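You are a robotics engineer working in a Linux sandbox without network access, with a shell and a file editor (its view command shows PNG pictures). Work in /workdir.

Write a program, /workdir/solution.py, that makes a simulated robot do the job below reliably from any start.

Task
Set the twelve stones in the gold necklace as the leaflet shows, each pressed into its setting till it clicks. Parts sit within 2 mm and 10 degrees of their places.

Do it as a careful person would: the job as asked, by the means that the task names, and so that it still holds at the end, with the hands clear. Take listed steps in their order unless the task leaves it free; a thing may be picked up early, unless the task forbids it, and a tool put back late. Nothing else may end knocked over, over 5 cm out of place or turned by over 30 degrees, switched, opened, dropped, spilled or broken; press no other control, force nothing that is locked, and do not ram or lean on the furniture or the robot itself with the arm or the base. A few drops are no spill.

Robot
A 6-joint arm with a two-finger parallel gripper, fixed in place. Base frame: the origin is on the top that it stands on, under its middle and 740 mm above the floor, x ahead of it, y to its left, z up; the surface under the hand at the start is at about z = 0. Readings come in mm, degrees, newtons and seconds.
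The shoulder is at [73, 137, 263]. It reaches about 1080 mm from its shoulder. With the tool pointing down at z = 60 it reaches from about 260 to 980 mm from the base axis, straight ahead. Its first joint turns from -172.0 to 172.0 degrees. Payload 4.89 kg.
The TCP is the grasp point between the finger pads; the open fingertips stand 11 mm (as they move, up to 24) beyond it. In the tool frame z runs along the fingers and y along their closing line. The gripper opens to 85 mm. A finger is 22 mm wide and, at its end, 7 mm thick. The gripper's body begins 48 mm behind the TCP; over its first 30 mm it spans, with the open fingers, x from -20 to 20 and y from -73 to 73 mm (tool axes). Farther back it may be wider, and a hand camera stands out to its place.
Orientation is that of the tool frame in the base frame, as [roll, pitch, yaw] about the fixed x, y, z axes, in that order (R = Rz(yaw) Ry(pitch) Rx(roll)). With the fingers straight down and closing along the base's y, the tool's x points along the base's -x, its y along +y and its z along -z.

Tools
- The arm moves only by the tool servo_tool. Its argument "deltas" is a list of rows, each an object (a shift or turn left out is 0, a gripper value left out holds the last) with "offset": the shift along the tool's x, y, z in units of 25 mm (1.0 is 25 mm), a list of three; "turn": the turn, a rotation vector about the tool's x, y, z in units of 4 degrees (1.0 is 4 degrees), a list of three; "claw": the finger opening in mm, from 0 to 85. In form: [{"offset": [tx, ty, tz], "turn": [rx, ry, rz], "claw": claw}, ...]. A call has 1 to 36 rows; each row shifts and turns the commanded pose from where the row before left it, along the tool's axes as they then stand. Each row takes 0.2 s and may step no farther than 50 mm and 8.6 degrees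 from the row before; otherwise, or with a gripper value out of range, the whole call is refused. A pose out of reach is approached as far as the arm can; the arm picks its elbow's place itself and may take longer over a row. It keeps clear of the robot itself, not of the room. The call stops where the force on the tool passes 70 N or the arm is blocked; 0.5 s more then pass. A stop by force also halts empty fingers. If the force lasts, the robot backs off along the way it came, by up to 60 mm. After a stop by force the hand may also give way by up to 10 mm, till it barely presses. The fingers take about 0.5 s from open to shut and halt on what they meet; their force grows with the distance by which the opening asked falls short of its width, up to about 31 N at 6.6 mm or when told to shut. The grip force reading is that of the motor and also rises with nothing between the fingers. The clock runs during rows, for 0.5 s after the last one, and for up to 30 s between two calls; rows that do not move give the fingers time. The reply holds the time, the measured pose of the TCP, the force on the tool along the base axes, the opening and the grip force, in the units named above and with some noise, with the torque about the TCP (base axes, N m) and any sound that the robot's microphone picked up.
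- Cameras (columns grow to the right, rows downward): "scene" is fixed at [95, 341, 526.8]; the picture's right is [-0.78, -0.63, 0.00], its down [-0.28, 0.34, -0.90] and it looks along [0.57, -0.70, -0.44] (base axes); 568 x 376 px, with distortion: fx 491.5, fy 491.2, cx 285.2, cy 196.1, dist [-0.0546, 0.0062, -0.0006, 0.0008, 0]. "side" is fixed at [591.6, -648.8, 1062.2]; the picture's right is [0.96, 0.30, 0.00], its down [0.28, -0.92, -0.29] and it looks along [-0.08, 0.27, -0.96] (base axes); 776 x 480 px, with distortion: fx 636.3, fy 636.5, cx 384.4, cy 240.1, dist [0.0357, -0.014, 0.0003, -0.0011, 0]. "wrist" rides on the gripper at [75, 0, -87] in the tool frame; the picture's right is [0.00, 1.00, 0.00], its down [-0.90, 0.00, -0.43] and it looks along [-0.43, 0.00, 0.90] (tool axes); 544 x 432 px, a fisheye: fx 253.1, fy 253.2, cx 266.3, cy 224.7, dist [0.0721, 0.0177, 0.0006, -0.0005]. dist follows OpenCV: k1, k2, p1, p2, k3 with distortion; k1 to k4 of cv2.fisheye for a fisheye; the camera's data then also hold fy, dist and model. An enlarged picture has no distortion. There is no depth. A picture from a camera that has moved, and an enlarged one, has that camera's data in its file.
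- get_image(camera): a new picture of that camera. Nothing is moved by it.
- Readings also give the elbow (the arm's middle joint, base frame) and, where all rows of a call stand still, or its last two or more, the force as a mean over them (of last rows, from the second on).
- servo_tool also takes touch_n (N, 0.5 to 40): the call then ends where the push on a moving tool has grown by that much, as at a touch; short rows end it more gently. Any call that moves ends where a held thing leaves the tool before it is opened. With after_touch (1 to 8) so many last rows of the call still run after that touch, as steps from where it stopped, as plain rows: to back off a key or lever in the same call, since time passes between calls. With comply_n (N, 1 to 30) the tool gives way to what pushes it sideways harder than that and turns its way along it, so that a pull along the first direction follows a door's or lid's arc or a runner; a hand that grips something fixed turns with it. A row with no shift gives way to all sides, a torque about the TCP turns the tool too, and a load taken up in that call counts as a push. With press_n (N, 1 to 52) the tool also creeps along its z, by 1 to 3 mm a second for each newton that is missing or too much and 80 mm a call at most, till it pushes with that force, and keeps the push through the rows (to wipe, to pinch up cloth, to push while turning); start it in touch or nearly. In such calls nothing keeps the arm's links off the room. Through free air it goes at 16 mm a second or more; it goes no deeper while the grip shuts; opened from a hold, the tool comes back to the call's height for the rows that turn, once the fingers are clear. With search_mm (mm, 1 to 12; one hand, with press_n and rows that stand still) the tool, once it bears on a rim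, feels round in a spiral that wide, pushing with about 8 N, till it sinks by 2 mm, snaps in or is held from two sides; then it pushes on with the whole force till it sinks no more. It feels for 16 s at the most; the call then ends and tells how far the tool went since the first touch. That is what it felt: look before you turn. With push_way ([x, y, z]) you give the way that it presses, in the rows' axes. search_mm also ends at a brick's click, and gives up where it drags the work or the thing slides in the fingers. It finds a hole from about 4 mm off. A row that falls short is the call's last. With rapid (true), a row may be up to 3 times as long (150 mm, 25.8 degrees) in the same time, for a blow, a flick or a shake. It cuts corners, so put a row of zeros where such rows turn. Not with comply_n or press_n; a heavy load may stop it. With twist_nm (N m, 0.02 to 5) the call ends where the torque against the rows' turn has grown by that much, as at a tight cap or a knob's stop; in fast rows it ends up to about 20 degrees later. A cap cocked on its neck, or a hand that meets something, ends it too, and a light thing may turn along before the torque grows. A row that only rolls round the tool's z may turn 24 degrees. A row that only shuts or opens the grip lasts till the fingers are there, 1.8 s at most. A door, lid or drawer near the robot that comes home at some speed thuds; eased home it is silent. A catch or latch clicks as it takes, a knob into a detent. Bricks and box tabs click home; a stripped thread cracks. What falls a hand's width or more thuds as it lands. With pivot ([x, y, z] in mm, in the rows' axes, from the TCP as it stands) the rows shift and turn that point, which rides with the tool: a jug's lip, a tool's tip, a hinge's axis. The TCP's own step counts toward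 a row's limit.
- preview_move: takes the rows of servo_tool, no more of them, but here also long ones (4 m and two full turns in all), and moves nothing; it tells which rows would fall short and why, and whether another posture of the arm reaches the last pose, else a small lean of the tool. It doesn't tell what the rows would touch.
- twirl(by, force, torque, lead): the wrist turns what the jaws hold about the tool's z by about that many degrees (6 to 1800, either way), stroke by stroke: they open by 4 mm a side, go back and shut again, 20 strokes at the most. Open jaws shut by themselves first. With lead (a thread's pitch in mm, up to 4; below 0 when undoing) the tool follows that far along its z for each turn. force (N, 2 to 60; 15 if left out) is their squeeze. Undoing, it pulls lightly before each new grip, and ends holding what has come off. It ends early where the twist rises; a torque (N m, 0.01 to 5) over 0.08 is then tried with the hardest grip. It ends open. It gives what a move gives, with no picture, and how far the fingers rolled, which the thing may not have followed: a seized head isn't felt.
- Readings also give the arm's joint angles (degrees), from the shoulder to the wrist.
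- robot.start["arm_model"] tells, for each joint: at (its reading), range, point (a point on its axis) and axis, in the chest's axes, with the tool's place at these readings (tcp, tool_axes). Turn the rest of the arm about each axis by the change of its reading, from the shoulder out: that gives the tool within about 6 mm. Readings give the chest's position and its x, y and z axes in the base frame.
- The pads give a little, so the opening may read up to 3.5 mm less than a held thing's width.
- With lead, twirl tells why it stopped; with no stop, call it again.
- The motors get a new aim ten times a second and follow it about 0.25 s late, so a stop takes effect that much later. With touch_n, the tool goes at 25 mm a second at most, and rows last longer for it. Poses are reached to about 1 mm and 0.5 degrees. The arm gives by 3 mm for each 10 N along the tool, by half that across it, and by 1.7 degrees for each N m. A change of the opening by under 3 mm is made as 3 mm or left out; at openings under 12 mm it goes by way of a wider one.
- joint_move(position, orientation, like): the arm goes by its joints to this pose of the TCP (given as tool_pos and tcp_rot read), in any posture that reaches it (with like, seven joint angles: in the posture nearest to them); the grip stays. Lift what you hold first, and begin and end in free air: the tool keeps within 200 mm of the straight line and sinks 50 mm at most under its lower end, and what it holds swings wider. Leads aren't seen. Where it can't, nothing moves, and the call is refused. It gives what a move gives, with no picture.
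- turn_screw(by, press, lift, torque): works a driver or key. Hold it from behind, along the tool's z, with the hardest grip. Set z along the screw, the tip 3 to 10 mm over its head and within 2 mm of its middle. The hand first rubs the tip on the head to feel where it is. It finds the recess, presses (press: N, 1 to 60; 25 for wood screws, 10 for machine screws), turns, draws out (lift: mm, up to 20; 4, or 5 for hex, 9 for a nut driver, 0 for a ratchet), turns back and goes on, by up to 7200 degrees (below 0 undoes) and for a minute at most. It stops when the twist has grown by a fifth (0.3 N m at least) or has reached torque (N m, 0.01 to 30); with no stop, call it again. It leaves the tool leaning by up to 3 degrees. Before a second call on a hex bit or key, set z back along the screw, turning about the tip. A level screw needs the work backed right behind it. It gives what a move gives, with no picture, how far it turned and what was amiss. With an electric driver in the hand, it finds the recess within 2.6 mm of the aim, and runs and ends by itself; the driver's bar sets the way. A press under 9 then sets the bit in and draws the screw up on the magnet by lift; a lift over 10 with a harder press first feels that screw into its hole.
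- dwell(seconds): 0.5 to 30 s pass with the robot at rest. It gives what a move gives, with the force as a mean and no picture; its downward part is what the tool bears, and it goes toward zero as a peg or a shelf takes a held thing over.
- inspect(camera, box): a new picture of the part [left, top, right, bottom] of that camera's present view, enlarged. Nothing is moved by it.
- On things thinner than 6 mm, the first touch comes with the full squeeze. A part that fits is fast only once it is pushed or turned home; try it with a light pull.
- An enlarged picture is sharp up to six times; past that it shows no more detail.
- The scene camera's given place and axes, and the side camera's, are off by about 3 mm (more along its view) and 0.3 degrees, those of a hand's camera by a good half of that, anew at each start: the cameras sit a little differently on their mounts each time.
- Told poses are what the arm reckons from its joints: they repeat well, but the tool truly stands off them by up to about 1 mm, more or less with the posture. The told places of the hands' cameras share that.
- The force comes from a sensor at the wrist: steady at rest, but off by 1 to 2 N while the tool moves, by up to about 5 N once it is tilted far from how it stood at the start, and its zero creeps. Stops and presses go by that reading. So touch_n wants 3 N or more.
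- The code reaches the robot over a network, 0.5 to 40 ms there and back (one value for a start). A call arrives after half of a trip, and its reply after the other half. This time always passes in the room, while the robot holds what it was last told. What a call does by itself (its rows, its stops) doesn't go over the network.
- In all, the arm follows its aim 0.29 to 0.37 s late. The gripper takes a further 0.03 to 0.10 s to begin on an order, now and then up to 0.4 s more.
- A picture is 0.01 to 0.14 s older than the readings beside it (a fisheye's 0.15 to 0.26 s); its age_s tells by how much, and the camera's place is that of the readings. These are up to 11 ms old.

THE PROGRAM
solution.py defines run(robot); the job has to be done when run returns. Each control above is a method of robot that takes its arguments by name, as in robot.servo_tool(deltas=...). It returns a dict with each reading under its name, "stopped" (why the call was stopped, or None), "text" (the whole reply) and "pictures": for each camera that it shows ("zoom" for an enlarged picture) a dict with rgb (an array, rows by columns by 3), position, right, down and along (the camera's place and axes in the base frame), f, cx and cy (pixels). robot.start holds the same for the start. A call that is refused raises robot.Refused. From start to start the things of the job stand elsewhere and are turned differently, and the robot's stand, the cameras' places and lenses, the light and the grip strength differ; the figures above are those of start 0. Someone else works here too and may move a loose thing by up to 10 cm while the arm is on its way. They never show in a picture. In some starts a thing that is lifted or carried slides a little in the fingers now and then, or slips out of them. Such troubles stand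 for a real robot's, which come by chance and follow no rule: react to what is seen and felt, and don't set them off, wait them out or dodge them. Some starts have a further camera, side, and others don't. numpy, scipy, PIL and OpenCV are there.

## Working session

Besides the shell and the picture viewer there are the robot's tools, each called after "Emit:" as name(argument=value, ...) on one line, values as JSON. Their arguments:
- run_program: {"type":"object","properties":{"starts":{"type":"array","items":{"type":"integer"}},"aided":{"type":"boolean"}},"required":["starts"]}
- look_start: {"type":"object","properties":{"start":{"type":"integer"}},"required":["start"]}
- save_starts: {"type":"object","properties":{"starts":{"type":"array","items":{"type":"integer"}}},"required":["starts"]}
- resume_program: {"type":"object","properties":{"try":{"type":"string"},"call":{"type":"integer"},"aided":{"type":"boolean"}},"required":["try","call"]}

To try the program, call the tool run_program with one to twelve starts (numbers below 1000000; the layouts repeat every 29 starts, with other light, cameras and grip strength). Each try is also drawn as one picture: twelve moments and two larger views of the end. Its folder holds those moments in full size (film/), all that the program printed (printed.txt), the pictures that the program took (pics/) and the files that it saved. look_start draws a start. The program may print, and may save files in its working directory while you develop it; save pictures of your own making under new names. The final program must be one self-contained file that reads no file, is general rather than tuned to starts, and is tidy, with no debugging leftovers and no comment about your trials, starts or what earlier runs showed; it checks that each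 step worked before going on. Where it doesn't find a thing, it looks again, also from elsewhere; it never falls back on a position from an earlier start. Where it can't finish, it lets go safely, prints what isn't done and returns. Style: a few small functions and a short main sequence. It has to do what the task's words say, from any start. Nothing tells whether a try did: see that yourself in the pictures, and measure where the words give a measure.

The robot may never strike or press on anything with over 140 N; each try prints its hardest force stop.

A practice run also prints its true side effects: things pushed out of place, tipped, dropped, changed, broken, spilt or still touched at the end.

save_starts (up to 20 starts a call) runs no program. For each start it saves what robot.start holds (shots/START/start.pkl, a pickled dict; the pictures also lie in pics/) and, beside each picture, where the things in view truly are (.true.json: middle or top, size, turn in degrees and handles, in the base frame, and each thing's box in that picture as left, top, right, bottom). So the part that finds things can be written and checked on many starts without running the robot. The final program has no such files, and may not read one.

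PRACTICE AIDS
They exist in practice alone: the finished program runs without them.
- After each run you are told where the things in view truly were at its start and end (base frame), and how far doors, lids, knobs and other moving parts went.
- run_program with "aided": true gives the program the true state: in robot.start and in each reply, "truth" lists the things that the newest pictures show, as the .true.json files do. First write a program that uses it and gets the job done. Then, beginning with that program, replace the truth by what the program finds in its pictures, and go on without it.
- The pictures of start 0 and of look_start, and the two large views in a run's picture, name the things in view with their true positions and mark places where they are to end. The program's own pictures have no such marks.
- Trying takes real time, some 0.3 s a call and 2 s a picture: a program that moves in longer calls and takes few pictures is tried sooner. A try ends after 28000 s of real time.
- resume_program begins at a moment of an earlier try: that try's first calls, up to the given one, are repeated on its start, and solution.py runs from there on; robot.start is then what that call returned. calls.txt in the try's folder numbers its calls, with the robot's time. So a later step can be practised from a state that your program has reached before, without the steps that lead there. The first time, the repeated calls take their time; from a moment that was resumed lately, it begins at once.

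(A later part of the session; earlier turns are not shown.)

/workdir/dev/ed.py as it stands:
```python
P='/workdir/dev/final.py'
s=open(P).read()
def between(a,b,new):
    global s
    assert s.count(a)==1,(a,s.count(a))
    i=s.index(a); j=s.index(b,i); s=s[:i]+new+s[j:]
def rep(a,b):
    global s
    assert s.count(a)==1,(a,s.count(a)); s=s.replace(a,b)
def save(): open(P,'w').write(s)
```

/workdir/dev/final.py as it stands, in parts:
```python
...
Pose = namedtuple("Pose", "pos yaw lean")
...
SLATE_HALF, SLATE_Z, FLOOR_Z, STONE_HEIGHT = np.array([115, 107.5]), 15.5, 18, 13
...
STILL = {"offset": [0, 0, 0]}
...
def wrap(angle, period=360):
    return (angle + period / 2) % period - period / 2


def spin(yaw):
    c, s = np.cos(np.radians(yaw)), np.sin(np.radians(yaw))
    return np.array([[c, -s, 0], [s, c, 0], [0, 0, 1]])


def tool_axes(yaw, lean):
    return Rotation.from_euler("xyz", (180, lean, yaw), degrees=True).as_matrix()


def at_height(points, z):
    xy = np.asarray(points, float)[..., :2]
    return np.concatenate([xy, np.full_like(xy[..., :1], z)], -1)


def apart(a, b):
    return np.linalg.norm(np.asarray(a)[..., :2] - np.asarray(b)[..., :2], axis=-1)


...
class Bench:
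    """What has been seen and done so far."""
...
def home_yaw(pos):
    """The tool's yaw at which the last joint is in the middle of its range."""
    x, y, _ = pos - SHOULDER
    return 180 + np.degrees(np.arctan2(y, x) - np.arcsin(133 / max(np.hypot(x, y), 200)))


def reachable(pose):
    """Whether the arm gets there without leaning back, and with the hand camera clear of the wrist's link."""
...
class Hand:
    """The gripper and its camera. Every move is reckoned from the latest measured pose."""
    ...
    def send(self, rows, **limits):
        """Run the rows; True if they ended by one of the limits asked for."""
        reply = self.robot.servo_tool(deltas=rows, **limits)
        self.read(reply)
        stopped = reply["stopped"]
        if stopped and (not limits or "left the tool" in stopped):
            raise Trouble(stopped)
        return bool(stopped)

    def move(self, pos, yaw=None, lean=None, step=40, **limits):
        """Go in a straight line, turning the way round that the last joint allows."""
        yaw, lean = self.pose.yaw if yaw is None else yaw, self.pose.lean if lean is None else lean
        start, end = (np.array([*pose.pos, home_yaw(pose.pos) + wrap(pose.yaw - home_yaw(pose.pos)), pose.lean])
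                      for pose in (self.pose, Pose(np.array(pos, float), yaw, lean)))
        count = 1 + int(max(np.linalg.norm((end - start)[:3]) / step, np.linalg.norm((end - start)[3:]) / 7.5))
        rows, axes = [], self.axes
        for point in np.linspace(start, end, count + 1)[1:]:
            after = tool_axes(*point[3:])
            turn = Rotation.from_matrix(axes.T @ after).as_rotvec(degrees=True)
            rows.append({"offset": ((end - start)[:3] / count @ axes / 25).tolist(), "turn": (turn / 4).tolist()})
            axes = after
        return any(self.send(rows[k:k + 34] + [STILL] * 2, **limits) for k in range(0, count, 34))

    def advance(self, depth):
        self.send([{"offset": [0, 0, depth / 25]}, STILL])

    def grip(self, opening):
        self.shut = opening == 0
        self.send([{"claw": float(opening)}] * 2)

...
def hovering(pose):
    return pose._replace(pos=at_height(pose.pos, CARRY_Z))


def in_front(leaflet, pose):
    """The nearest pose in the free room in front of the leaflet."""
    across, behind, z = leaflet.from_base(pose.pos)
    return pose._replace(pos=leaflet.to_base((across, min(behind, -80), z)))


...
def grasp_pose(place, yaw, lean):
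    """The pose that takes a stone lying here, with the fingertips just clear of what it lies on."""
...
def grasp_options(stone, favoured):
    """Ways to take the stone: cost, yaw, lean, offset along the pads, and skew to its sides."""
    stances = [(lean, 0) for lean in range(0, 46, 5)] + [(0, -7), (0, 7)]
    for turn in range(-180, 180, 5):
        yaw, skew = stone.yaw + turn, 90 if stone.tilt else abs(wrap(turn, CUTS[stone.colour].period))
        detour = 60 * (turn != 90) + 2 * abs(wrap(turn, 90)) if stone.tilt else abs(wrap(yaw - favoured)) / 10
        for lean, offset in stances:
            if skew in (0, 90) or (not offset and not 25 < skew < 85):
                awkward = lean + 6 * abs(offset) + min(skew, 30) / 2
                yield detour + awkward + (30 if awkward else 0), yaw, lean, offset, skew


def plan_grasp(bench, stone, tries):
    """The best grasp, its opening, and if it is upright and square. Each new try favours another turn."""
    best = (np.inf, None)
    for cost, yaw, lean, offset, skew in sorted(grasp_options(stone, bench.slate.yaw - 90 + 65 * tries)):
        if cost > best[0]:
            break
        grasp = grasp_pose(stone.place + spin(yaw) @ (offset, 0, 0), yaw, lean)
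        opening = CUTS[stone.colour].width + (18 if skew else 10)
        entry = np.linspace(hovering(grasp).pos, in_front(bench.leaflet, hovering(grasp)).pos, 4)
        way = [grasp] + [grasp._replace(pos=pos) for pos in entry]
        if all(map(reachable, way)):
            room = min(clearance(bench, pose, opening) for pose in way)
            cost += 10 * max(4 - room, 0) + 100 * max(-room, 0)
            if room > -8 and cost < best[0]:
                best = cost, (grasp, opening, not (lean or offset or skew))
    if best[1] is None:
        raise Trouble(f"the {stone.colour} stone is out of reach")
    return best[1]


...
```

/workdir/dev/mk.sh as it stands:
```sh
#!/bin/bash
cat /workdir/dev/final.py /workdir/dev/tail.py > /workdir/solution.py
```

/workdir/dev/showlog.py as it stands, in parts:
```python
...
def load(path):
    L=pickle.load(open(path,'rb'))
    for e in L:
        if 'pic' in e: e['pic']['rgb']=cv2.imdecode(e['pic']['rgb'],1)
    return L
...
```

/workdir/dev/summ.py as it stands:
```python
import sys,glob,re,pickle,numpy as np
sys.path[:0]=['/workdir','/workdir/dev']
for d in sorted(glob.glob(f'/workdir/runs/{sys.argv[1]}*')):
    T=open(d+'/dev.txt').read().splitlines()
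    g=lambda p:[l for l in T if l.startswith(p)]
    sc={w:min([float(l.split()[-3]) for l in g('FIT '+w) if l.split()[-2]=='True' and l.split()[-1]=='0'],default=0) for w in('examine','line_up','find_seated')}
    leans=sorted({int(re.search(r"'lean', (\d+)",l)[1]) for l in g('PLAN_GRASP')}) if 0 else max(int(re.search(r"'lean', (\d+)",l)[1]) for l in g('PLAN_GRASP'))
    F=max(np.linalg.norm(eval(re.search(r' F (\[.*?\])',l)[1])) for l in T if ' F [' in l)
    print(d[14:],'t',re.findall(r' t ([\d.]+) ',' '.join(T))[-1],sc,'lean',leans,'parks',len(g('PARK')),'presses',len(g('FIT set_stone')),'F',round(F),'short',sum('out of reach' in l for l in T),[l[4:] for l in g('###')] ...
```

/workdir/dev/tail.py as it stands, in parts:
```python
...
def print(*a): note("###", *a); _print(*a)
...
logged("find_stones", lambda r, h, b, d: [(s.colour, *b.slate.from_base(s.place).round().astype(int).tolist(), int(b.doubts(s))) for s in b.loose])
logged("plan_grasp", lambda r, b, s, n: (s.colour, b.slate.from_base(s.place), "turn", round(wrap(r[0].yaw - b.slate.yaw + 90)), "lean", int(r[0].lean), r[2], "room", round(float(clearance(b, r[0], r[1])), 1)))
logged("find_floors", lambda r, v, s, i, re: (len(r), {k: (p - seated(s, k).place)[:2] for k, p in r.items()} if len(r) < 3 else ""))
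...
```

```bash
cd /workdir; cp dev/final.py solution.py; cut -c1-210 runs/028_start1023/probe.txt | awk 'NR%2==1' | head -50; sed -n 1,2p runs/028_start1023/probe.txt
```

```text
0 -180 68 False would fall short: row 6, 7 (row 6: the arm would meet the robot's body; short by 3.0 mm and 3.0 degrees; no clear posture reaches the last pose from here; it does with the tool turned by [7.0, 1
0 -150 68 False would fall short: row 6 (row 6: the arm would meet the robot's body; short by 26.0 mm and 27.0 degrees; no clear posture reaches the last pose from here; it does with the tool turned by [10.0, 1
0 -120 68 False would fall short: row 5 (row 5: the arm would meet the robot's body; short by 26.0 mm and 22.0 degrees; no clear posture reaches the last pose from here; it does with the tool turned by [13.0, 8
0 -90 68 False would fall short: row 4 (row 4: the arm would meet the robot's body; short by 26.0 mm and 17.0 degrees; no clear posture reaches the last pose from here; it does with the tool turned by [29.0, 9.
0 -60 68 False would fall short: row 3 (row 3: the arm would meet the robot's body; short by 26.0 mm and 12.0 degrees; no clear posture reaches the last pose from here)
0 -30 68 False would fall short: row 2 (row 2: the arm would meet the robot's body; short by 26.0 mm and 8.0 degrees; no clear posture reaches the last pose from here; it does with the tool turned by [25.0, 16.
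0 0 68 False would fall short: row 2 (row 2: the arm would meet the robot's body; short by 25.0 mm and 3.0 degrees; no clear posture reaches the last pose from here; it does with the tool turned by [7.0, 13.0, 
0 30 68 False would fall short: row 2 (row 2: the arm would meet the robot's body; short by 25.0 mm and 2.0 degrees; no clear posture reaches the last pose from here; it does with the tool turned by [10.0, 11.0
0 60 68 False would fall short: row 2 (row 2: the arm would meet the robot's body; short by 26.0 mm and 7.0 degrees; no clear posture reaches the last pose from here; it does with the tool turned by [13.0, 8.0,
0 90 68 False would fall short: row 3 (row 3: the arm would meet the robot's body; short by 26.0 mm and 11.0 degrees; no clear posture reaches the last pose from here; it does with the tool turned by [29.0, 9.0
0 120 68 False would fall short: row 4 (row 4: the arm would meet the robot's body; short by 25.0 mm and 16.0 degrees; no clear posture reaches the last pose from here)
0 150 68 False would fall short: row 5 (row 5: the arm would meet the robot's body; short by 26.0 mm and 21.0 degrees; no clear posture reaches the last pose from here; it does with the tool turned by [25.0, 16
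15 -180 68 False would fall short: row 6, 7 (row 6: the arm would meet the robot's body; short by 6.0 mm and 7.0 degrees; no clear posture reaches the last pose from here; it does with the tool turned by [-5.0,
15 -150 68 True would fall short: row 6 (row 6: the arm would meet the robot's body; short by 8.0 mm and 9.0 degrees; no clear posture reaches the last pose from here; it does with the tool turned by [-1.0, 14.
15 -120 68 True every row is in reach
15 -90 68 False would fall short: row 4 (row 4: the arm would meet the robot's body; short by 13.0 mm and 9.0 degrees; no clear posture reaches the last pose from here; it does with the tool turned by [13.0, -7
15 -60 68 False would fall short: row 3 (row 3: the arm would meet the robot's body; short by 36.0 mm and 17.0 degrees; no clear posture reaches the last pose from here; it does with the tool turned by [29.0, 1
15 -30 68 False would fall short: row 2 (row 2: the arm would meet the robot's body; short by 55.0 mm and 17.0 degrees; no clear posture reaches the last pose from here; it does with the tool turned by [24.0, 1
15 0 68 False would fall short: row 2 (row 2: the arm would meet the robot's body; short by 64.0 mm and 9.0 degrees; no clear posture reaches the last pose from here; it does with the tool turned by [13.0, 26.0
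15 30 68 False would fall short: row 2 (row 2: the arm would meet the robot's body; short by 66.0 mm and 8.0 degrees; no clear posture reaches the last pose from here; it does with the tool turned by [10.0, 11.
15 60 68 False would fall short: row 2 (row 2: the arm would meet the robot's body; short by 66.0 mm and 18.0 degrees; no clear posture reaches the last pose from here; it does with the tool turned by [25.0, 16
15 90 68 False would fall short: row 2, 3 (row 2: the arm would meet the robot's body; short by 8.0 mm and 3.0 degrees; no clear posture reaches the last pose from here)
15 120 68 False would fall short: row 3, 4 (row 3: the arm would meet the robot's body; short by 10.0 mm and 6.0 degrees; no clear posture reaches the last pose from here; it does with the tool turned by [20.0,
15 150 68 False would fall short: row 3, 4, 5 (row 3: the arm would meet the robot's body; short by 25.0 mm and 20.0 degrees; no clear posture reaches the last pose from here; it does with the tool turned by [2
30 -180 68 False would fall short: row 7 (row 7: the arm would meet the robot's body; short by 22.0 mm and 28.0 degrees; no clear posture reaches the last pose from here; it does with the tool turned by [6.0, 1
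30 -150 68 False every row is in reach
30 -120 68 True every row is in reach
30 -90 68 True would fall short: row 4 (row 4: the arm would meet the robot's body; short by 7.0 mm and 5.0 degrees; no clear posture reaches the last pose from here; it does with the tool turned by [12.0, -6.0
30 -60 68 False would fall short: row 3 (row 3: the arm would meet the robot's body; short by 52.0 mm and 27.0 degrees; no clear posture reaches the last pose from here; it does with the tool turned by [26.0, 1
30 -30 68 False would fall short: row 2 (row 2: the arm would meet the robot's body; short by 79.0 mm and 27.0 degrees; no clear posture reaches the last pose from here)
30 0 68 False would fall short: row 1, 2 (row 1: the arm would meet the robot's body; short by 6.0 mm and 1.0 degrees; no clear posture reaches the last pose from here)
30 30 68 False would fall short: row 1, 2 (row 1: the arm would meet the robot's body; short by 9.0 mm and 2.0 degrees; no clear posture reaches the last pose from here; it does with the tool turned by [20.0, 1
30 60 68 False would fall short: row 1, 2 (row 1: the arm would meet the robot's body; short by 9.0 mm and 3.0 degrees; no clear posture reaches the last pose from here)
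30 90 68 False would fall short: row 2, 3 (row 2: the arm would meet the robot's body; short by 33.0 mm and 15.0 degrees; no clear posture reaches the last pose from here)
30 120 68 False would fall short: row 3, 4 (row 3: the arm would meet the robot's body; short by 39.0 mm and 25.0 degrees; no clear posture reaches the last pose from here)
30 150 68 False would fall short: row 2, 3, 4, 5 (row 2: the arm would meet the robot's body; short by 9.0 mm and 7.0 degrees; no clear posture reaches the last pose from here; it does with the tool turned by [
-15 -180 68 False would fall short: row 3, 4, 5, 6, 7 (row 3: the arm would meet the robot's body; short by 21.0 mm and 26.0 degrees; no clear posture reaches the last pose from here; it does with the tool turn
-15 -150 68 False would fall short: row 2, 3, 4, 5, 6 (row 2: the arm would meet the robot's body; short by 5.0 mm and 5.0 degrees; no clear posture reaches the last pose from here; it does with the tool turned
-15 -120 68 False would fall short: row 2, 3, 4, 5 (row 2: the arm would meet the robot's body; short by 14.0 mm and 12.0 degrees; no clear posture reaches the last pose from here; it does with the tool turned 
-15 -90 68 False would fall short: row 2, 3, 4 (row 2: the arm would meet the robot's body; short by 27.0 mm and 19.0 degrees; no clear posture reaches the last pose from here)
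-15 -60 68 False would fall short: row 2, 3 (row 2: the arm would meet the robot's body; short by 50.0 mm and 25.0 degrees; no clear posture reaches the last pose from here)
-15 -30 68 False would fall short: row 1, 2 (row 1: the arm would meet the robot's body; short by 18.0 mm and 6.0 degrees; no clear posture reaches the last pose from here; it does with the tool turned by [24.0
-15 0 68 True would fall short: row 1, 2 (row 1: the arm would meet the robot's body; short by 8.0 mm and 1.0 degrees; no clear posture reaches the last pose from here; it does with the tool turned by [7.0, 13.
-15 30 68 True would fall short: row 2 (row 2: the arm would meet the robot's body; short by 62.0 mm and 8.0 degrees; no clear posture reaches the last pose from here; it does with the tool turned by [-1.0, 14.
-15 60 68 True every row is in reach
-15 90 68 False would fall short: row 3 (row 3: the arm would meet the robot's body; short by 11.0 mm and 5.0 degrees; no clear posture reaches the last pose from here; it does with the tool turned by [13.0, -7
-15 120 68 False would fall short: row 4 (row 4: the arm would meet the robot's body; short by 15.0 mm and 9.0 degrees; no clear posture reaches the last pose from here; it does with the tool turned by [29.0, 1
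-15 150 68 False would fall short: row 5 (row 5: the arm would meet the robot's body; short by 28.0 mm and 23.0 degrees; no clear posture reaches the last pose from here; it does with the tool turned by [24.0, 
0 -180 68 False would fall short: row 6, 7 (row 6: the arm would meet the robot's body; short by 3.0 mm and 3.0 degrees; no clear posture reaches the last pose from here; it does with the tool turned by [7.0, 13.0, 0.0] degrees about the base axes)
0 -180 28 False would fall short: row 6, 7 (row 6: the arm would meet the robot's body; short by 13.0 mm and 14.0 degrees; no clear posture reaches the last pose from here; it does with the tool turned by [7.0, 13.0, 0.0] degrees about the base axes)
```

```bash
cd /workdir/dev; cat > probe2.py <<'EOF'


import pickle
def leg(a, b, axes):
    start, end = (np.array([*p.pos, home_yaw(p.pos) + wrap(p.yaw - home_yaw(p.pos)), p.lean]) for p in (a, b))
    count = 1 + int(max(np.linalg.norm((end - start)[:3]) / 150, np.linalg.norm((end - start)[3:]) / 45))
    rows = []
    for point in np.linspace(start, end, count + 1)[1:]:
        after = tool_axes(*point[3:])
        turn = Rotation.from_matrix(axes.T @ after).as_rotvec(degrees=True)
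        rows.append({"offset": ((end - start)[:3] / count @ axes / 25).tolist(), "turn": (turn / 4).tolist()})
        axes = after
    return rows, axes

def run(robot):
    hand = Hand(robot)
    hand.move(at_height(hand.pos, 310)); hand.move((350, -400, 310), home_yaw(np.array([350, -400, 0])), 0); hand.grip(25)
    rng, data = np.random.default_rng(0), []
    for k in range(900):
        out = spin(rng.uniform(-110, 20))[:, 0]
        place = np.array([60, 0, 0]) + out * rng.uniform(190, 350)
        yaw, lean = home_yaw(place) + rng.uniform(-180, 180), rng.choice([0, 0, 5, 10, 15, 20, 25, 30, 35, 40, 45])
        g = grasp_pose(place, yaw, lean)
        g = hovering(g) if k % 2 else g
        far = Pose(g.pos + 250 * out, yaw, 0)
        a, axes = leg(hand.pose, far, hand.axes)
        b, axes = leg(far, g, axes)
        data.append((tuple(g), len(a), len(a + b), robot.preview_move(deltas=a + b)["text"]))
    pickle.dump((data, robot.start["arm_model"]), open("probe.pkl", "wb"))
EOF
cat final.py probe2.py > ../solution.py
```

```text
(no output)
```

Emit:
run_program(starts=[1023], aided=true)

```text
start 1023: the program ran to its end; ended at 30 s after 903 calls; force stops 0; side effects: none; picture: runs/029_start1023/film.png
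truly, at the start (base frame, mm): white pearl button middle [335.0, -423.0, 6.0], turned 32.0 degrees; square green stone middle [220.0, -449.0, 6.0], turned 87.0 degrees; round blue stone middle [381.0, -842.0, 6.0], turned 167.0 degrees; oval red stone middle [256.0, -416.0, 6.0], turned 170.0 degrees; round blue stone middle [67.0, -580.0, 6.0], turned -95.0 degrees; square green stone middle [95.0, -787.0, 6.0], turned -32.0 degrees; white pearl button middle [357.0, -950.0, 6.0], turned 58.0 degrees; white pearl button middle [259.0, -805.0, 6.0], turned 110.0 degrees; oval purple stone middle [143.0, -292.0, 6.0], turned -18.0 degrees; square orange stone middle [306.0, -311.0, 6.0], turned 165.0 degrees; oval purple stone middle [154.0, -438.0, 6.0], turned -39.0 degrees; white pearl button middle [102.0, -622.0, 6.0], turned 180.0 degrees; setting slate middle [270.0, -630.0, 10.0], turned -90.0 degrees; blue barrel bead middle [291.0, -226.0, 10.0], turned 34.0 degrees; necklace leaflet middle [543.0, -584.0, 133.0], turned -84.0 degrees; white pearl bead middle [238.0, -226.0, 8.0], turned 78.0 degrees
truly, at the end (base frame, mm): white pearl button middle [335.0, -423.0, 6.0], turned 32.0 degrees; square green stone middle [220.0, -449.0, 6.0], turned 87.0 degrees; round blue stone middle [381.0, -842.0, 6.0], turned 167.0 degrees; oval red stone middle [256.0, -416.0, 6.0], turned 170.0 degrees; round blue stone middle [67.0, -580.0, 6.0], turned -95.0 degrees; square green stone middle [95.0, -787.0, 6.0], turned -32.0 degrees; white pearl button middle [357.0, -950.0, 6.0], turned 58.0 degrees; white pearl button middle [259.0, -805.0, 6.0], turned 110.0 degrees; oval purple stone middle [143.0, -292.0, 6.0], turned -18.0 degrees; square orange stone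 middle [306.0, -311.0, 6.0], turned 165.0 degrees; oval purple stone middle [154.0, -438.0, 6.0], turned -39.0 degrees; white pearl button middle [102.0, -622.0, 6.0], turned 180.0 degrees; necklace leaflet middle [543.0, -584.0, 133.0], turned -84.0 degrees; blue barrel bead middle [291.0, -226.0, 10.0], turned 34.0 degrees; gold spacer bead middle [338.0, -223.0, 5.0], turned -28.0 degrees; white pearl bead middle [238.0, -226.0, 8.0], turned 78.0 degrees
```

```bash
cd /workdir; cp dev/final.py solution.py; cd dev; cat > t_near.py <<'EOF'
import pickle,re,numpy as np, final as F, collections
import matplotlib; matplotlib.use('Agg')
EOF
cat > t_near.py <<'EOF'
import pickle,re,numpy as np, final as F, collections
data,model=pickle.load(open('../runs/029_start1023/probe.pkl','rb'))
R=[]
for g,na,n,t in data:
    p=F.Pose(*g); m=re.search(r'fall short: row ([\d, ]+)',t)
    rows=[int(x) for x in m[1].replace(' ','').split(',') if x] if m else []
    why=re.search(r'\(row \d+: ([^;]*)',t)
    x,_,z=F.tool_axes(p.yaw,p.lean).T; wrist=p.pos-242.4*z; out=-F.spin(F.home_yaw(wrist))[:,0]
    link=np.cross(z,np.cross([0,0,1],out)); link/=np.linalg.norm(link); span=wrist-99.7*link-F.SHOULDER
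    R.append(dict(p=p,ok=n not in rows,early=any(r<=na for r in rows),why=why and why[1],model=F.reachable(p),ahead=span@out,rise=span[2],xl=x@link,
      turn=F.wrap(p.yaw-F.home_yaw(p.pos)),r=F.apart(p.pos,F.SHOULDER),az=np.degrees(np.arctan2(p.pos[1],p.pos[0]-60)),t=t))
if __name__=="__main__":
    print(collections.Counter((r['ok'],bool(r['model'])) for r in R)); print(collections.Counter(r['why'] for r in R if not r['ok']))
    for r in sorted((r for r in R if r['model'] and not r['ok']),key=lambda r:r['turn'])[:45]:
        print('turn %4.0f lean %2d z %2.0f r %3.0f az %4.0f ahead %3.0f rise %3.0f xl %.2f'%(r['turn'],r['p'].lean,r['p'].pos[2],r['r'],r['az'],r['ahead'],r['rise'],r['xl']),r['early'],re.search(r'short by [^;]*',r['t'])[0][9:])
EOF
python3 t_near.py
```

```text
Counter({(False, False): 491, (True, True): 219, (True, False): 145, (False, True): 45})
Counter({"the arm would meet the robot's body": 520, 'joint 6 at its end (1 is at the shoulder)': 16})
turn -145 lean 20 z 28 r 296 az -103 ahead 260 rise  24 xl 0.90 True 19.0 mm and 8.0 degrees
turn -136 lean 25 z 68 r 316 az -100 ahead 299 rise  61 xl 0.86 True 75.0 mm and 30.0 degrees
turn -134 lean 15 z 28 r 308 az  -98 ahead 245 rise  20 xl 0.80 False 94.0 mm and 6.0 degrees
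turn -128 lean 40 z 68 r 253 az -102 ahead 299 rise  49 xl 0.90 True 78.0 mm and 32.0 degrees
turn -118 lean 10 z 68 r 318 az  -89 ahead 226 rise  54 xl 0.57 False 20.0 mm and 1.0 degrees
turn -117 lean 45 z 26 r 277 az -107 ahead 329 rise  -4 xl 0.86 True 41.0 mm and 13.0 degrees
turn -113 lean 15 z 68 r 245 az  -98 ahead 170 rise  55 xl 0.60 True 48.0 mm and 19.0 degrees
turn -100 lean 20 z 68 r 326 az -108 ahead 256 rise  47 xl 0.43 True 18.0 mm and 5.0 degrees
turn  -97 lean 10 z 27 r 276 az -104 ahead 172 rise   8 xl 0.29 True 122.0 mm and 38.0 degrees
turn  -96 lean 30 z 28 r 256 az  -76 ahead 221 rise   3 xl 0.57 False 7.0 mm and 1.0 degrees
turn  -94 lean 10 z 68 r 339 az -108 ahead 235 rise  47 xl 0.20 True 26.0 mm and 7.0 degrees
turn  -92 lean  0 z 68 r 318 az  -92 ahead 189 rise  47 xl 0.04 False 94.0 mm and 0.0 degrees
turn  -82 lean 30 z 28 r 300 az  -98 ahead 232 rise -10 xl 0.29 False 72.0 mm and 9.0 degrees
turn  -77 lean 10 z 68 r 332 az -106 ahead 216 rise  42 xl -0.09 True 11.0 mm and 3.0 degrees
turn  -76 lean 25 z 68 r 253 az  -87 ahead 170 rise  33 xl 0.20 False 10.0 mm and 1.0 degrees
turn  -60 lean  5 z 68 r 326 az  -88 ahead 197 rise  43 xl -0.45 False 44.0 mm and 1.0 degrees
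turn  -59 lean 20 z 28 r 320 az -105 ahead 193 rise -17 xl -0.29 True 13.0 mm and 3.0 degrees
turn  -43 lean 45 z 26 r 311 az -107 ahead 167 rise -91 xl -0.36 True 26.0 mm and 5.0 degrees
turn  -43 lean 10 z 27 r 328 az -104 ahead 185 rise  -8 xl -0.67 True 6.0 mm and 1.0 degrees
turn  -42 lean 45 z 26 r 310 az -100 ahead 164 rise -92 xl -0.39 True 65.0 mm and 12.0 degrees
turn  -27 lean 10 z 68 r 349 az -103 ahead 196 rise  29 xl -0.86 True 117.0 mm and 19.0 degrees
turn   17 lean  0 z 68 r 346 az -105 ahead 220 rise  47 xl -0.96 True 10.0 mm and 1.0 degrees
turn   36 lean  5 z 27 r 326 az  -82 ahead 175 rise  -2 xl -0.78 False 33.0 mm and 1.0 degrees
turn   62 lean 10 z 27 r 345 az  -85 ahead 184 rise  -3 xl -0.36 False 61.0 mm and 3.0 degrees
turn   75 lean 15 z 28 r 347 az  -75 ahead 182 rise  -3 xl -0.07 False 27.0 mm and 2.0 degrees
turn   82 lean 40 z 27 r 344 az  -91 ahead 169 rise -20 xl 0.48 False 48.0 mm and 8.0 degrees
turn   91 lean 30 z 68 r 335 az  -65 ahead 183 rise  38 xl 0.47 False 24.0 mm and 3.0 degrees
turn   95 lean 20 z 28 r 327 az  -80 ahead 182 rise   6 xl 0.38 False 72.0 mm and 5.0 degrees
turn   99 lean 25 z 28 r 339 az  -89 ahead 205 rise   6 xl 0.50 False 22.0 mm and 2.0 degrees
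turn  101 lean 20 z 28 r 335 az  -81 ahead 201 rise   9 xl 0.46 False 77.0 mm and 6.0 degrees
turn  105 lean 15 z 28 r 328 az  -99 ahead 197 rise  11 xl 0.46 False 103.0 mm and 6.0 degrees
turn  108 lean 25 z 28 r 299 az -101 ahead 175 rise  12 xl 0.65 True 86.0 mm and 8.0 degrees
turn  113 lean 30 z 68 r 317 az  -94 ahead 216 rise  51 xl 0.73 False 91.0 mm and 11.0 degrees
turn  116 lean 45 z 26 r 288 az -104 ahead 225 rise  -3 xl 0.88 True 116.0 mm and 12.0 degrees
turn  118 lean 40 z 27 r 346 az  -94 ahead 285 rise   3 xl 0.83 False 61.0 mm and 10.0 degrees
turn  123 lean 25 z 68 r 292 az -100 ahead 197 rise  58 xl 0.79 True 73.0 mm and 11.0 degrees
turn  124 lean 35 z 28 r 269 az  -75 ahead 196 rise  13 xl 0.88 False 98.0 mm and 14.0 degrees
turn  130 lean 10 z 68 r 301 az -109 ahead 186 rise  56 xl 0.73 True 7.0 mm and 1.0 degrees
turn  131 lean  0 z 28 r 324 az  -86 ahead 195 rise   7 xl 0.65 False 49.0 mm and 0.0 degrees
turn  132 lean 35 z 68 r 234 az  -72 ahead 171 rise  57 xl 0.93 False 108.0 mm and 15.0 degrees
turn  134 lean 35 z 28 r 252 az -108 ahead 197 rise  16 xl 0.92 True 130.0 mm and 16.0 degrees
turn  135 lean 30 z 68 r 254 az -100 ahead 188 rise  60 xl 0.91 True 61.0 mm and 10.0 degrees
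turn  143 lean 30 z 68 r 334 az  -87 ahead 298 rise  61 xl 0.92 False 128.0 mm and 15.0 degrees
turn  146 lean 20 z 28 r 274 az  -73 ahead 197 rise  24 xl 0.92 False 36.0 mm and 3.0 degrees
turn  147 lean 20 z 68 r 320 az -104 ahead 251 rise  64 xl 0.91 True 123.0 mm and 21.0 degrees
```

```bash
cd /workdir/dev; python3 - <<'EOF'
from t_near import *
import json
print('scene cam', json.load(open('../runs/027_start1023/pics/000_scene.json')).get('position'))
S=[r for r in R if r['az']>-55 and np.hypot(r['ahead'],r['rise'])>170 and not r['early']]
for lo,hi in((-1,.8),(.8,.9),(.9,.93),(.93,.96),(.96,.98),(.98,1)):
    s=[r for r in S if lo<=r['xl']<hi]; print(lo,hi,len(s),sum(r['ok'] for r in s))
EOF
cd ../runs/027_start1028; ls pics | grep png | sort -n | sed -n 20,75p | tr '\n' ' '
```

```text
scene cam [-112.5, 84.7, 495.7]
-1 0.8 111 111
0.8 0.9 28 28
0.9 0.93 12 12
0.93 0.96 21 21
0.96 0.98 15 15
0.98 1 27 16
039_zoom.png 041_zoom.png 044_zoom.png 046_zoom.png 051_zoom.png 059_zoom.png 069_zoom.png 076_zoom.png 085_zoom.png 098_zoom.png 106_zoom.png 113_zoom.png 132_zoom.png 139_zoom.png 148_zoom.png 154_zoom.png 164_zoom.png 167_zoom.png 169_zoom.png 171_wrist.png 174_zoom.png 176_zoom.png 178_zoom.png 180_zoom.png 182_zoom.png 184_zoom.png 187_zoom.png 189_zoom.png 191_zoom.png 193_zoom.png 195_zoom.png 197_zoom.png 202_zoom.png 210_zoom.png 217_zoom.png 239_zoom.png 241_zoom.png 244_zoom.png 246_wrist.png 248_zoom.png 250_zoom.png 252_zoom.png 254_zoom.png 256_zoom.png 259_zoom.png 261_zoom.png 263_zoom.png 265_zoom.png 267_zoom.png 269_zoom.png 271_zoom.png 275_zoom.png 282_zoom.png 291_zoom.png 297_zoom.png 305_zoom.png 
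```

```bash
cd /workdir/runs/027_start1028; python3 - <<'EOF'
from PIL import Image, ImageDraw
names="148 154 164 202 210 217 239 275".split()
im=Image.new('RGB',(4*300,2*300))
for k,n in enumerate(names):
    p=Image.open(f'pics/{n}_zoom.png').convert('RGB').resize((300,300)); ImageDraw.Draw(p).text((4,4),n,fill='red'); im.paste(p,(k%4*300,k//4*300))
im.save('/workdir/tmp/m1028.png')
EOF
sed -n 112,200p calls.txt | tr '\n' ';' | sed 's/servo_tool/s/g'
```

```text
112 171.2 s s;113 173.2 s s;114 174.5 s s;115 176.3 s s;116 176.3 s inspect;117 177.7 s s;118 179.8 s s;119 186.3 s s;120 187.6 s s;121 188.8 s s;122 191.2 s s;123 191.2 s inspect;124 194.3 s s;125 195.5 s s;126 197.4 s s;127 198.6 s s;128 200.6 s s;129 200.7 s inspect;130 202.0 s s;131 202.3 s s;132 203.5 s s;133 204.8 s s;134 206.0 s s;135 208.4 s s;136 209.8 s s;137 211.1 s s;138 211.1 s inspect;139 214.1 s s;140 214.1 s inspect;141 218.5 s s;142 218.5 s inspect;143 221.7 s s;144 221.7 s get_image;145 225.9 s s;146 225.9 s inspect;147 227.3 s s;148 227.4 s inspect;149 229.7 s s;150 229.7 s inspect;151 231.2 s s;152 231.2 s inspect;153 234.2 s s;154 234.2 s inspect;155 235.6 s s;156 235.7 s inspect;157 238.2 s s;158 238.2 s inspect;159 239.7 s s;160 239.7 s inspect;161 242.0 s s;162 242.1 s inspect;163 243.5 s s;164 243.5 s inspect;165 246.3 s s;166 246.3 s inspect;167 247.8 s s;168 247.8 s inspect;169 251.2 s s;170 252.5 s s;171 256.1 s s;172 256.1 s inspect;173 260.6 s s;174 262.6 s s;175 263.9 s s;176 265.9 s s;177 267.1 s s;178 268.7 s s;179 268.8 s inspect;180 270.3 s s;181 273.1 s s;182 280.8 s s;183 281.8 s s;184 283.0 s s;185 283.1 s inspect;186 284.4 s s;187 285.7 s s;188 288.3 s s;189 289.3 s s;190 290.4 s s;191 291.4 s s;192 292.4 s s;193 293.4 s s;194 294.5 s s;195 295.5 s s;196 296.5 s s;197 297.6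 s s;198 298.7 s s;199 299.7 s s;200 300.7 s s;
```

View /workdir/tmp/m1028.png

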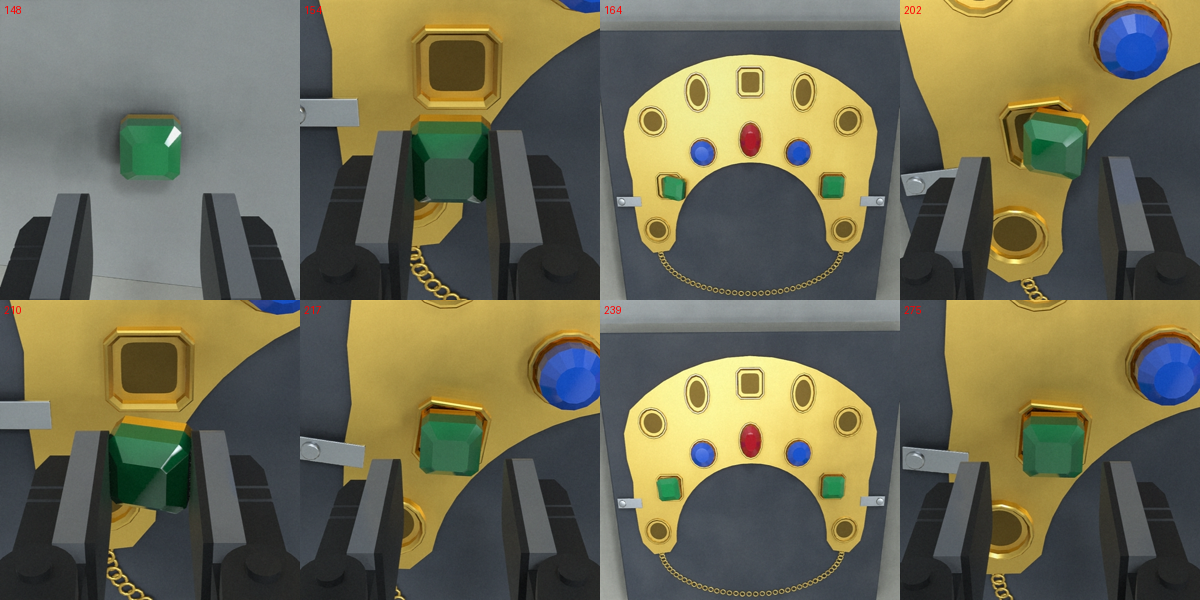

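```bash
cd /workdir/dev; cat > e25.py <<'EOF'
from ed import *
between("    def move(self, pos,", "    def advance(self", '''    def rows_through(self, poses, step, sweep):
        """Rows for straight lines from here through the poses, turning the way round that the last joint allows."""
        points = [np.array([*pos, home_yaw(pos) + wrap(yaw - home_yaw(pos)), lean])
                  for pos, yaw, lean in (self.pose, *poses)]
        rows, axes = [], self.axes
        for start, span in zip(points, np.diff(points, axis=0)):
            count = 1 + int(max(np.linalg.norm(span[:3]) / step, np.linalg.norm(span[3:]) / sweep))
            for point in np.linspace(start, start + span, count + 1)[1:]:
                after = tool_axes(*point[3:])
                turn = Rotation.from_matrix(axes.T @ after).as_rotvec(degrees=True)
                rows.append({"offset": (span[:3] / count @ axes / 25).tolist(), "turn": (turn / 4).tolist()})
                axes = after
        return rows

    def can_follow(self, poses):
        return "fall short" not in self.robot.preview_move(deltas=self.rows_through(poses, 80, 20))["text"]

    def move(self, pos, yaw=None, lean=None, step=40, **limits):
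        yaw, lean = self.pose.yaw if yaw is None else yaw, self.pose.lean if lean is None else lean
        rows = self.rows_through([Pose(np.array(pos, float), yaw, lean)], step, 7.5)
        return any(self.send(rows[k:k + 34] + [STILL] * 2, **limits) for k in range(0, len(rows), 34))

''')
rep('''            if skew in (0, 90) or (not offset and not 25 < skew < 85):
                awkward = lean + 6 * abs(offset) + min(skew, 30) / 2
''', '''            if skew in (0, 90) or not offset:
                awkward = lean + 6 * abs(offset) + (120 if 25 < skew < 85 else min(skew, 30) / 2)
''')
rep('''def plan_grasp(bench, stone, tries):
    """The best grasp, its opening, and if it is upright and square. Each new try favours another turn."""
    best = (np.inf, None)
''', '''def plan_grasp(hand, bench, stone, tries):
    """The best grasp, its opening, and if it will hold the stone true. Each new try favours another turn."""
    best, on_bib = (np.inf, None), stone.place[2] >= FLOOR_Z
''')
rep('''        entry = np.linspace(hovering(grasp).pos, in_front(bench.leaflet, hovering(grasp)).pos, 4)
        way = [grasp] + [grasp._replace(pos=pos) for pos in entry]
''', '''        entry = np.linspace(in_front(bench.leaflet, hovering(grasp)).pos, hovering(grasp).pos, 4)
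        way = [grasp._replace(pos=pos) for pos in (*entry, grasp.pos)]
''')
rep('''            if room > -8 and cost < best[0]:
                best = cost, (grasp, opening, not (lean or offset or skew))
''', '''            if room > -8 and cost < best[0] and hand.can_follow([in_front(bench.leaflet, hand.pose), *way]):
                best = cost, (grasp, opening, not (lean or offset or skew or on_bib))
''')
rep("plan_grasp(bench, stone, tries)\n", "plan_grasp(hand, bench, stone, tries)\n")
save()
EOF
python3 e25.py; sed -i 's/logged("plan_grasp", lambda r, b, s, n:/logged("plan_grasp", lambda r, h, b, s, n:/' tail.py; awk 'length>120 {print FILENAME": "FNR": "length}' final.py; bash mk.sh; python3 -c "import final"; sed -n '/^def grasp_options/,/^# Handling/p' final.py
```

```text
def grasp_options(stone, favoured):
    """Ways to take the stone: cost, yaw, lean, offset along the pads, and skew to its sides."""
    stances = [(lean, 0) for lean in range(0, 46, 5)] + [(0, -7), (0, 7)]
    for turn in range(-180, 180, 5):
        yaw, skew = stone.yaw + turn, 90 if stone.tilt else abs(wrap(turn, CUTS[stone.colour].period))
        detour = 60 * (turn != 90) + 2 * abs(wrap(turn, 90)) if stone.tilt else abs(wrap(yaw - favoured)) / 10
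        for lean, offset in stances:
            if skew in (0, 90) or not offset:
                awkward = lean + 6 * abs(offset) + (120 if 25 < skew < 85 else min(skew, 30) / 2)
                yield detour + awkward + (30 if awkward else 0), yaw, lean, offset, skew


def plan_grasp(hand, bench, stone, tries):
    """The best grasp, its opening, and if it will hold the stone true. Each new try favours another turn."""
    best, on_bib = (np.inf, None), stone.place[2] >= FLOOR_Z
    for cost, yaw, lean, offset, skew in sorted(grasp_options(stone, bench.slate.yaw - 90 + 65 * tries)):
        if cost > best[0]:
            break
        grasp = grasp_pose(stone.place + spin(yaw) @ (offset, 0, 0), yaw, lean)
        opening = CUTS[stone.colour].width + (18 if skew else 10)
        entry = np.linspace(in_front(bench.leaflet, hovering(grasp)).pos, hovering(grasp).pos, 4)
        way = [grasp._replace(pos=pos) for pos in (*entry, grasp.pos)]
        if all(map(reachable, way)):
            room = min(clearance(bench, pose, opening) for pose in way)
            cost += 10 * max(4 - room, 0) + 100 * max(-room, 0)
            if room > -8 and cost < best[0] and hand.can_follow([in_front(bench.leaflet, hand.pose), *way]):
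                best = cost, (grasp, opening, not (lean or offset or skew or on_bib))
    if best[1] is None:
        raise Trouble(f"the {stone.colour} stone is out of reach")
    return best[1]


# Handling the stones
```

Emit:
run_program(starts=[1023,1028], aided=true)

```text
start 1023: the program ran to its end; ended at 424 s after 275 calls; force stops 0; side effects: none; picture: runs/030_start1023/film.png
truly, at the start (base frame, mm): white pearl button middle [335.0, -423.0, 6.0], turned 32.0 degrees; square green stone middle [220.0, -449.0, 6.0], turned 87.0 degrees; round blue stone middle [381.0, -842.0, 6.0], turned 167.0 degrees; oval red stone middle [256.0, -416.0, 6.0], turned 170.0 degrees; round blue stone middle [67.0, -580.0, 6.0], turned -95.0 degrees; square green stone middle [95.0, -787.0, 6.0], turned -32.0 degrees; white pearl button middle [357.0, -950.0, 6.0], turned 58.0 degrees; white pearl button middle [259.0, -805.0, 6.0], turned 110.0 degrees; oval purple stone middle [143.0, -292.0, 6.0], turned -18.0 degrees; square orange stone middle [306.0, -311.0, 6.0], turned 165.0 degrees; oval purple stone middle [154.0, -438.0, 6.0], turned -39.0 degrees; white pearl button middle [102.0, -622.0, 6.0], turned 180.0 degrees; setting slate middle [270.0, -630.0, 10.0], turned -90.0 degrees; blue barrel bead middle [291.0, -226.0, 10.0], turned 34.0 degrees; necklace leaflet middle [543.0, -584.0, 133.0], turned -84.0 degrees; white pearl bead middle [238.0, -226.0, 8.0], turned 78.0 degrees
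truly, at the end (base frame, mm): white pearl button middle [308.0, -549.0, 24.0], turned 33.0 degrees; square green stone middle [272.0, -563.0, 24.0], turned 90.0 degrees; round blue stone middle [246.0, -666.0, 24.0], turned 168.0 degrees; oval red stone middle [236.0, -629.0, 24.0], turned -89.0 degrees; round blue stone middle [246.0, -591.0, 24.0], turned -95.0 degrees; square green stone middle [271.0, -695.0, 24.0], turned -90.0 degrees; white pearl button middle [223.0, -704.0, 24.0], turned 28.0 degrees; white pearl button middle [308.0, -709.0, 24.0], turned 111.0 degrees; oval purple stone middle [203.0, -669.0, 24.0], turned 91.0 degrees; square orange stone middle [196.0, -629.0, 24.0], turned 180.0 degrees; oval purple stone middle [203.0, -589.0, 24.0], turned -89.0 degrees; white pearl button middle [223.0, -553.0, 24.0], turned 179.0 degrees; setting slate middle [270.0, -629.0, 10.0], turned -90.0 degrees; necklace leaflet middle [543.0, -584.0, 133.0], turned -84.0 degrees
All twelve stones are set.

start 1028: the program ran to its end; ended at 424 s after 275 calls; force stops 0; side effects: none; picture: runs/030_start1028/film.png
truly, at the start (base frame, mm): white pearl button middle [480.0, -245.0, 6.0], turned -120.0 degrees; square green stone middle [530.0, -280.0, 6.0], turned 145.0 degrees; round blue stone middle [771.0, -600.0, 6.0], turned -87.0 degrees; oval red stone middle [489.0, -313.0, 6.0], turned -18.0 degrees; round blue stone middle [790.0, -494.0, 6.0], turned -93.0 degrees; square green stone middle [699.0, -553.0, 6.0], turned -37.0 degrees; white pearl button middle [869.0, -499.0, 6.0], turned -88.0 degrees; white pearl button middle [634.0, -479.0, 6.0], turned 10.0 degrees; oval purple stone middle [536.0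, -159.0, 6.0], turned 40.0 degrees; square orange stone middle [428.0, -216.0, 6.0], turned -172.0 degrees; oval purple stone middle [459.0, -157.0, 6.0], turned -140.0 degrees; white pearl button middle [556.0, -408.0, 6.0], turned 136.0 degrees; gold spacer bead middle [468.0, 10.0, 5.0], turned 17.0 degrees; blue barrel bead middle [436.0, -25.0, 10.0], turned 79.0 degrees; white pearl bead middle [431.0, 47.0, 8.0], turned -173.0 degrees; white pearl bead middle [399.0, -62.0, 8.0], turned 123.0 degrees
truly, at the end (base frame, mm): white pearl button middle [676.0, -242.0, 24.0], turned -120.0 degrees; square green stone middle [660.0, -277.0, 24.0], turned 135.0 degrees; round blue stone middle [715.0, -369.0, 24.0], turned -116.0 degrees; oval red stone middle [682.0, -349.0, 24.0], turned -44.0 degrees; round blue stone middle [662.0, -315.0, 24.0], turned -92.0 degrees; square green stone middle [753.0, -371.0, 24.0], turned -45.0 degrees; white pearl button middle [788.0, -355.0, 24.0], turned -112.0 degrees; white pearl button middle [725.0, -412.0, 24.0], turned 10.0 degrees; oval purple stone middle [630.0, -344.0, 24.0], turned 135.0 degrees; square orange stone middle [653.0, -377.0, 24.0], turned -135.0 degrees; oval purple stone middle [686.0, -400.0, 24.0], turned -45.0 degrees; white pearl button middle [619.0, -304.0, 24.0], turned 136.0 degrees; setting slate middle [706.0, -325.0, 10.0], turned -45.0 degrees; necklace leaflet middle [950.0, -186.0, 133.0], turned -49.0 degrees
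All twelve stones are set.
```

```bash
cd /workdir; cp dev/final.py solution.py; python3 dev/summ.py 030; grep -h -E "^###|^PARK|^PLAN_GRASP \('purple" runs/030_start1023/dev.txt | cut -c1-150 | head -30; grep -c preview runs/030_start*/calls.txt
```

```text
030_start1023 t 423.6 {'examine': 0.68, 'line_up': 0.67, 'find_seated': 0.74} lean 25 parks 1 presses 2 F 43 short 0 [] All twelve
030_start1028 t 424.2 {'examine': 0.75, 'line_up': 0.68, 'find_seated': 0.76} lean 10 parks 2 presses 1 F 40 short 0 [] All twelve
PLAN_GRASP ('purple', array([-191. , -115.8,    0. ]), 'turn', 50, 'lean', 0, True, 'room', 50.8) cpu 0.0
PLAN_GRASP ('purple', array([-191.2, -115.8,    0. ]), 'turn', 50, 'lean', 0, True, 'room', 51.0) cpu 0.0
PLAN_GRASP ('purple', array([-338. , -126.4,    0. ]), 'turn', -108, 'lean', 0, True, 'room', 79.2) cpu 0.0
PLAN_GRASP ('purple', array([-337.2, -126.8,    0. ]), 'turn', -108, 'lean', 0, True, 'room', 80.0) cpu 0.0
PARK ('white', 0) cpu 0.0
### All twelve stones are set.
runs/030_start1023/calls.txt:26
runs/030_start1028/calls.txt:28
```

```bash
cd /workdir/dev; cat > preset.py <<'EOF'


_bench_init = Bench.__init__
def _preset(self):
    _bench_init(self); self.clicked = set(range(ALREADY))
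Bench.__init__ = _preset
EOF
(cat final.py tail.py preset.py; echo "ALREADY, ATTEMPTS = 9, 6") > ../solution.py
```

```text
(no output)
```

Emit:
resume_program(try="027_start1023", call=200, aided=true)

```text
start 1023: the program ran to its end; ended at 519 s after 130 calls; force stops 0; side effects: none; picture: runs/031_start1023/film.png
truly, at the start (base frame, mm): white pearl button middle [335.0, -423.0, 6.0], turned 32.0 degrees; square green stone middle [220.0, -449.0, 6.0], turned 87.0 degrees; round blue stone middle [381.0, -842.0, 6.0], turned 167.0 degrees; oval red stone middle [256.0, -416.0, 6.0], turned 170.0 degrees; round blue stone middle [67.0, -580.0, 6.0], turned -95.0 degrees; square green stone middle [95.0, -787.0, 6.0], turned -32.0 degrees; white pearl button middle [357.0, -950.0, 6.0], turned 58.0 degrees; white pearl button middle [259.0, -805.0, 6.0], turned 110.0 degrees; oval purple stone middle [143.0, -292.0, 6.0], turned -18.0 degrees; square orange stone middle [306.0, -311.0, 6.0], turned 165.0 degrees; oval purple stone middle [154.0, -438.0, 6.0], turned -39.0 degrees; white pearl button middle [102.0, -622.0, 6.0], turned 180.0 degrees; setting slate middle [270.0, -630.0, 10.0], turned -90.0 degrees; blue barrel bead middle [291.0, -226.0, 10.0], turned 34.0 degrees; necklace leaflet middle [543.0, -584.0, 133.0], turned -84.0 degrees; white pearl bead middle [238.0, -226.0, 8.0], turned 78.0 degrees
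truly, at the end (base frame, mm): white pearl button middle [308.0, -549.0, 24.0], turned 33.0 degrees; square green stone middle [272.0, -563.0, 24.0], turned 90.0 degrees; round blue stone middle [245.0, -666.0, 24.0], turned 168.0 degrees; oval red stone middle [236.0, -629.0, 24.0], turned -89.0 degrees; round blue stone middle [246.0, -591.0, 24.0], turned -94.0 degrees; square green stone middle [271.0, -695.0, 24.0], turned -90.0 degrees; white pearl button middle [223.0, -704.0, 24.0], turned 29.0 degrees; white pearl button middle [308.0, -709.0, 24.0], turned 111.0 degrees; oval purple stone middle [203.0, -669.0, 24.0], turned -90.0 degrees; square orange stone middle [196.0, -629.0, 24.0], turned -180.0 degrees; oval purple stone middle [203.0, -589.0, 24.0], turned -89.0 degrees; white pearl button middle [223.0, -553.0, 24.0], turned 179.0 degrees; setting slate middle [270.0, -629.0, 10.0], turned -90.0 degrees; necklace leaflet middle [543.0, -584.0, 133.0], turned -84.0 degrees
All twelve stones are set.
```

```bash
cd /workdir; d=$(ls -d runs/031*); grep -h -E "^###|^PARK|^PLAN_GRASP|^FIND_STONES" $d/dev.txt | cut -c1-220 | head -24; grep -c preview $d/calls.txt; cd dev; (cat final.py tail.py preset.py; echo "ALREADY, ATTEMPTS = 4, 6") > ../solution.py
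```

```text
FIND_STONES [('purple', -380, -190, 0, 0), ('blue', -405, 21, 0, 1), ('blue', -465, -32, 0, 1), ('white', 321, 88, 0, 0), ('white', -7, -167, 0, 0), ('gold', -406, 70, 0, 1), ('white', -459, 69, 0, 1), ('white', -404, -3
PLAN_GRASP ('purple', array([-380.4, -189.6,    0. ]), 'turn', 103, 'lean', 25, False, 'room', 100.1) cpu 0.1
PLAN_GRASP ('purple', array([-380.4, -190. ,    0. ]), 'turn', 103, 'lean', 25, False, 'room', 100.4) cpu 0.0
PARK ('purple', 0) cpu 0.0
PLAN_GRASP ('purple', array([ 0. , 35. , 15.5]), 'turn', -95, 'lean', 0, True, 'room', 2.8) cpu 0.0
PLAN_GRASP ('purple', array([ 2.6, 35. , 15.5]), 'turn', -95, 'lean', 0, True, 'room', 2.8) cpu 0.0
PLAN_GRASP ('white', array([  -7. , -167.2,    0. ]), 'turn', 0, 'lean', 0, True, 'room', 47.2) cpu 0.0
PLAN_GRASP ('white', array([  -7.2, -167.6,    0. ]), 'turn', 0, 'lean', 0, True, 'room', 47.6) cpu 0.0
PLAN_GRASP ('white', array([321.,  87.,   0.]), 'turn', -40, 'lean', 25, False, 'room', 123.6) cpu 0.0
PLAN_GRASP ('white', array([321. ,  86.8,   0. ]), 'turn', -40, 'lean', 25, False, 'room', 123.6) cpu 0.0
PARK ('white', 0) cpu 0.0
PLAN_GRASP ('white', array([ 0. , 35. , 15.5]), 'turn', 0, 'lean', 0, True, 'room', 2.8) cpu 0.1
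PLAN_GRASP ('white', array([-0. , 36. , 15.5]), 'turn', 0, 'lean', 0, True, 'room', 2.8) cpu 0.1
### All twelve stones are set.
22
```

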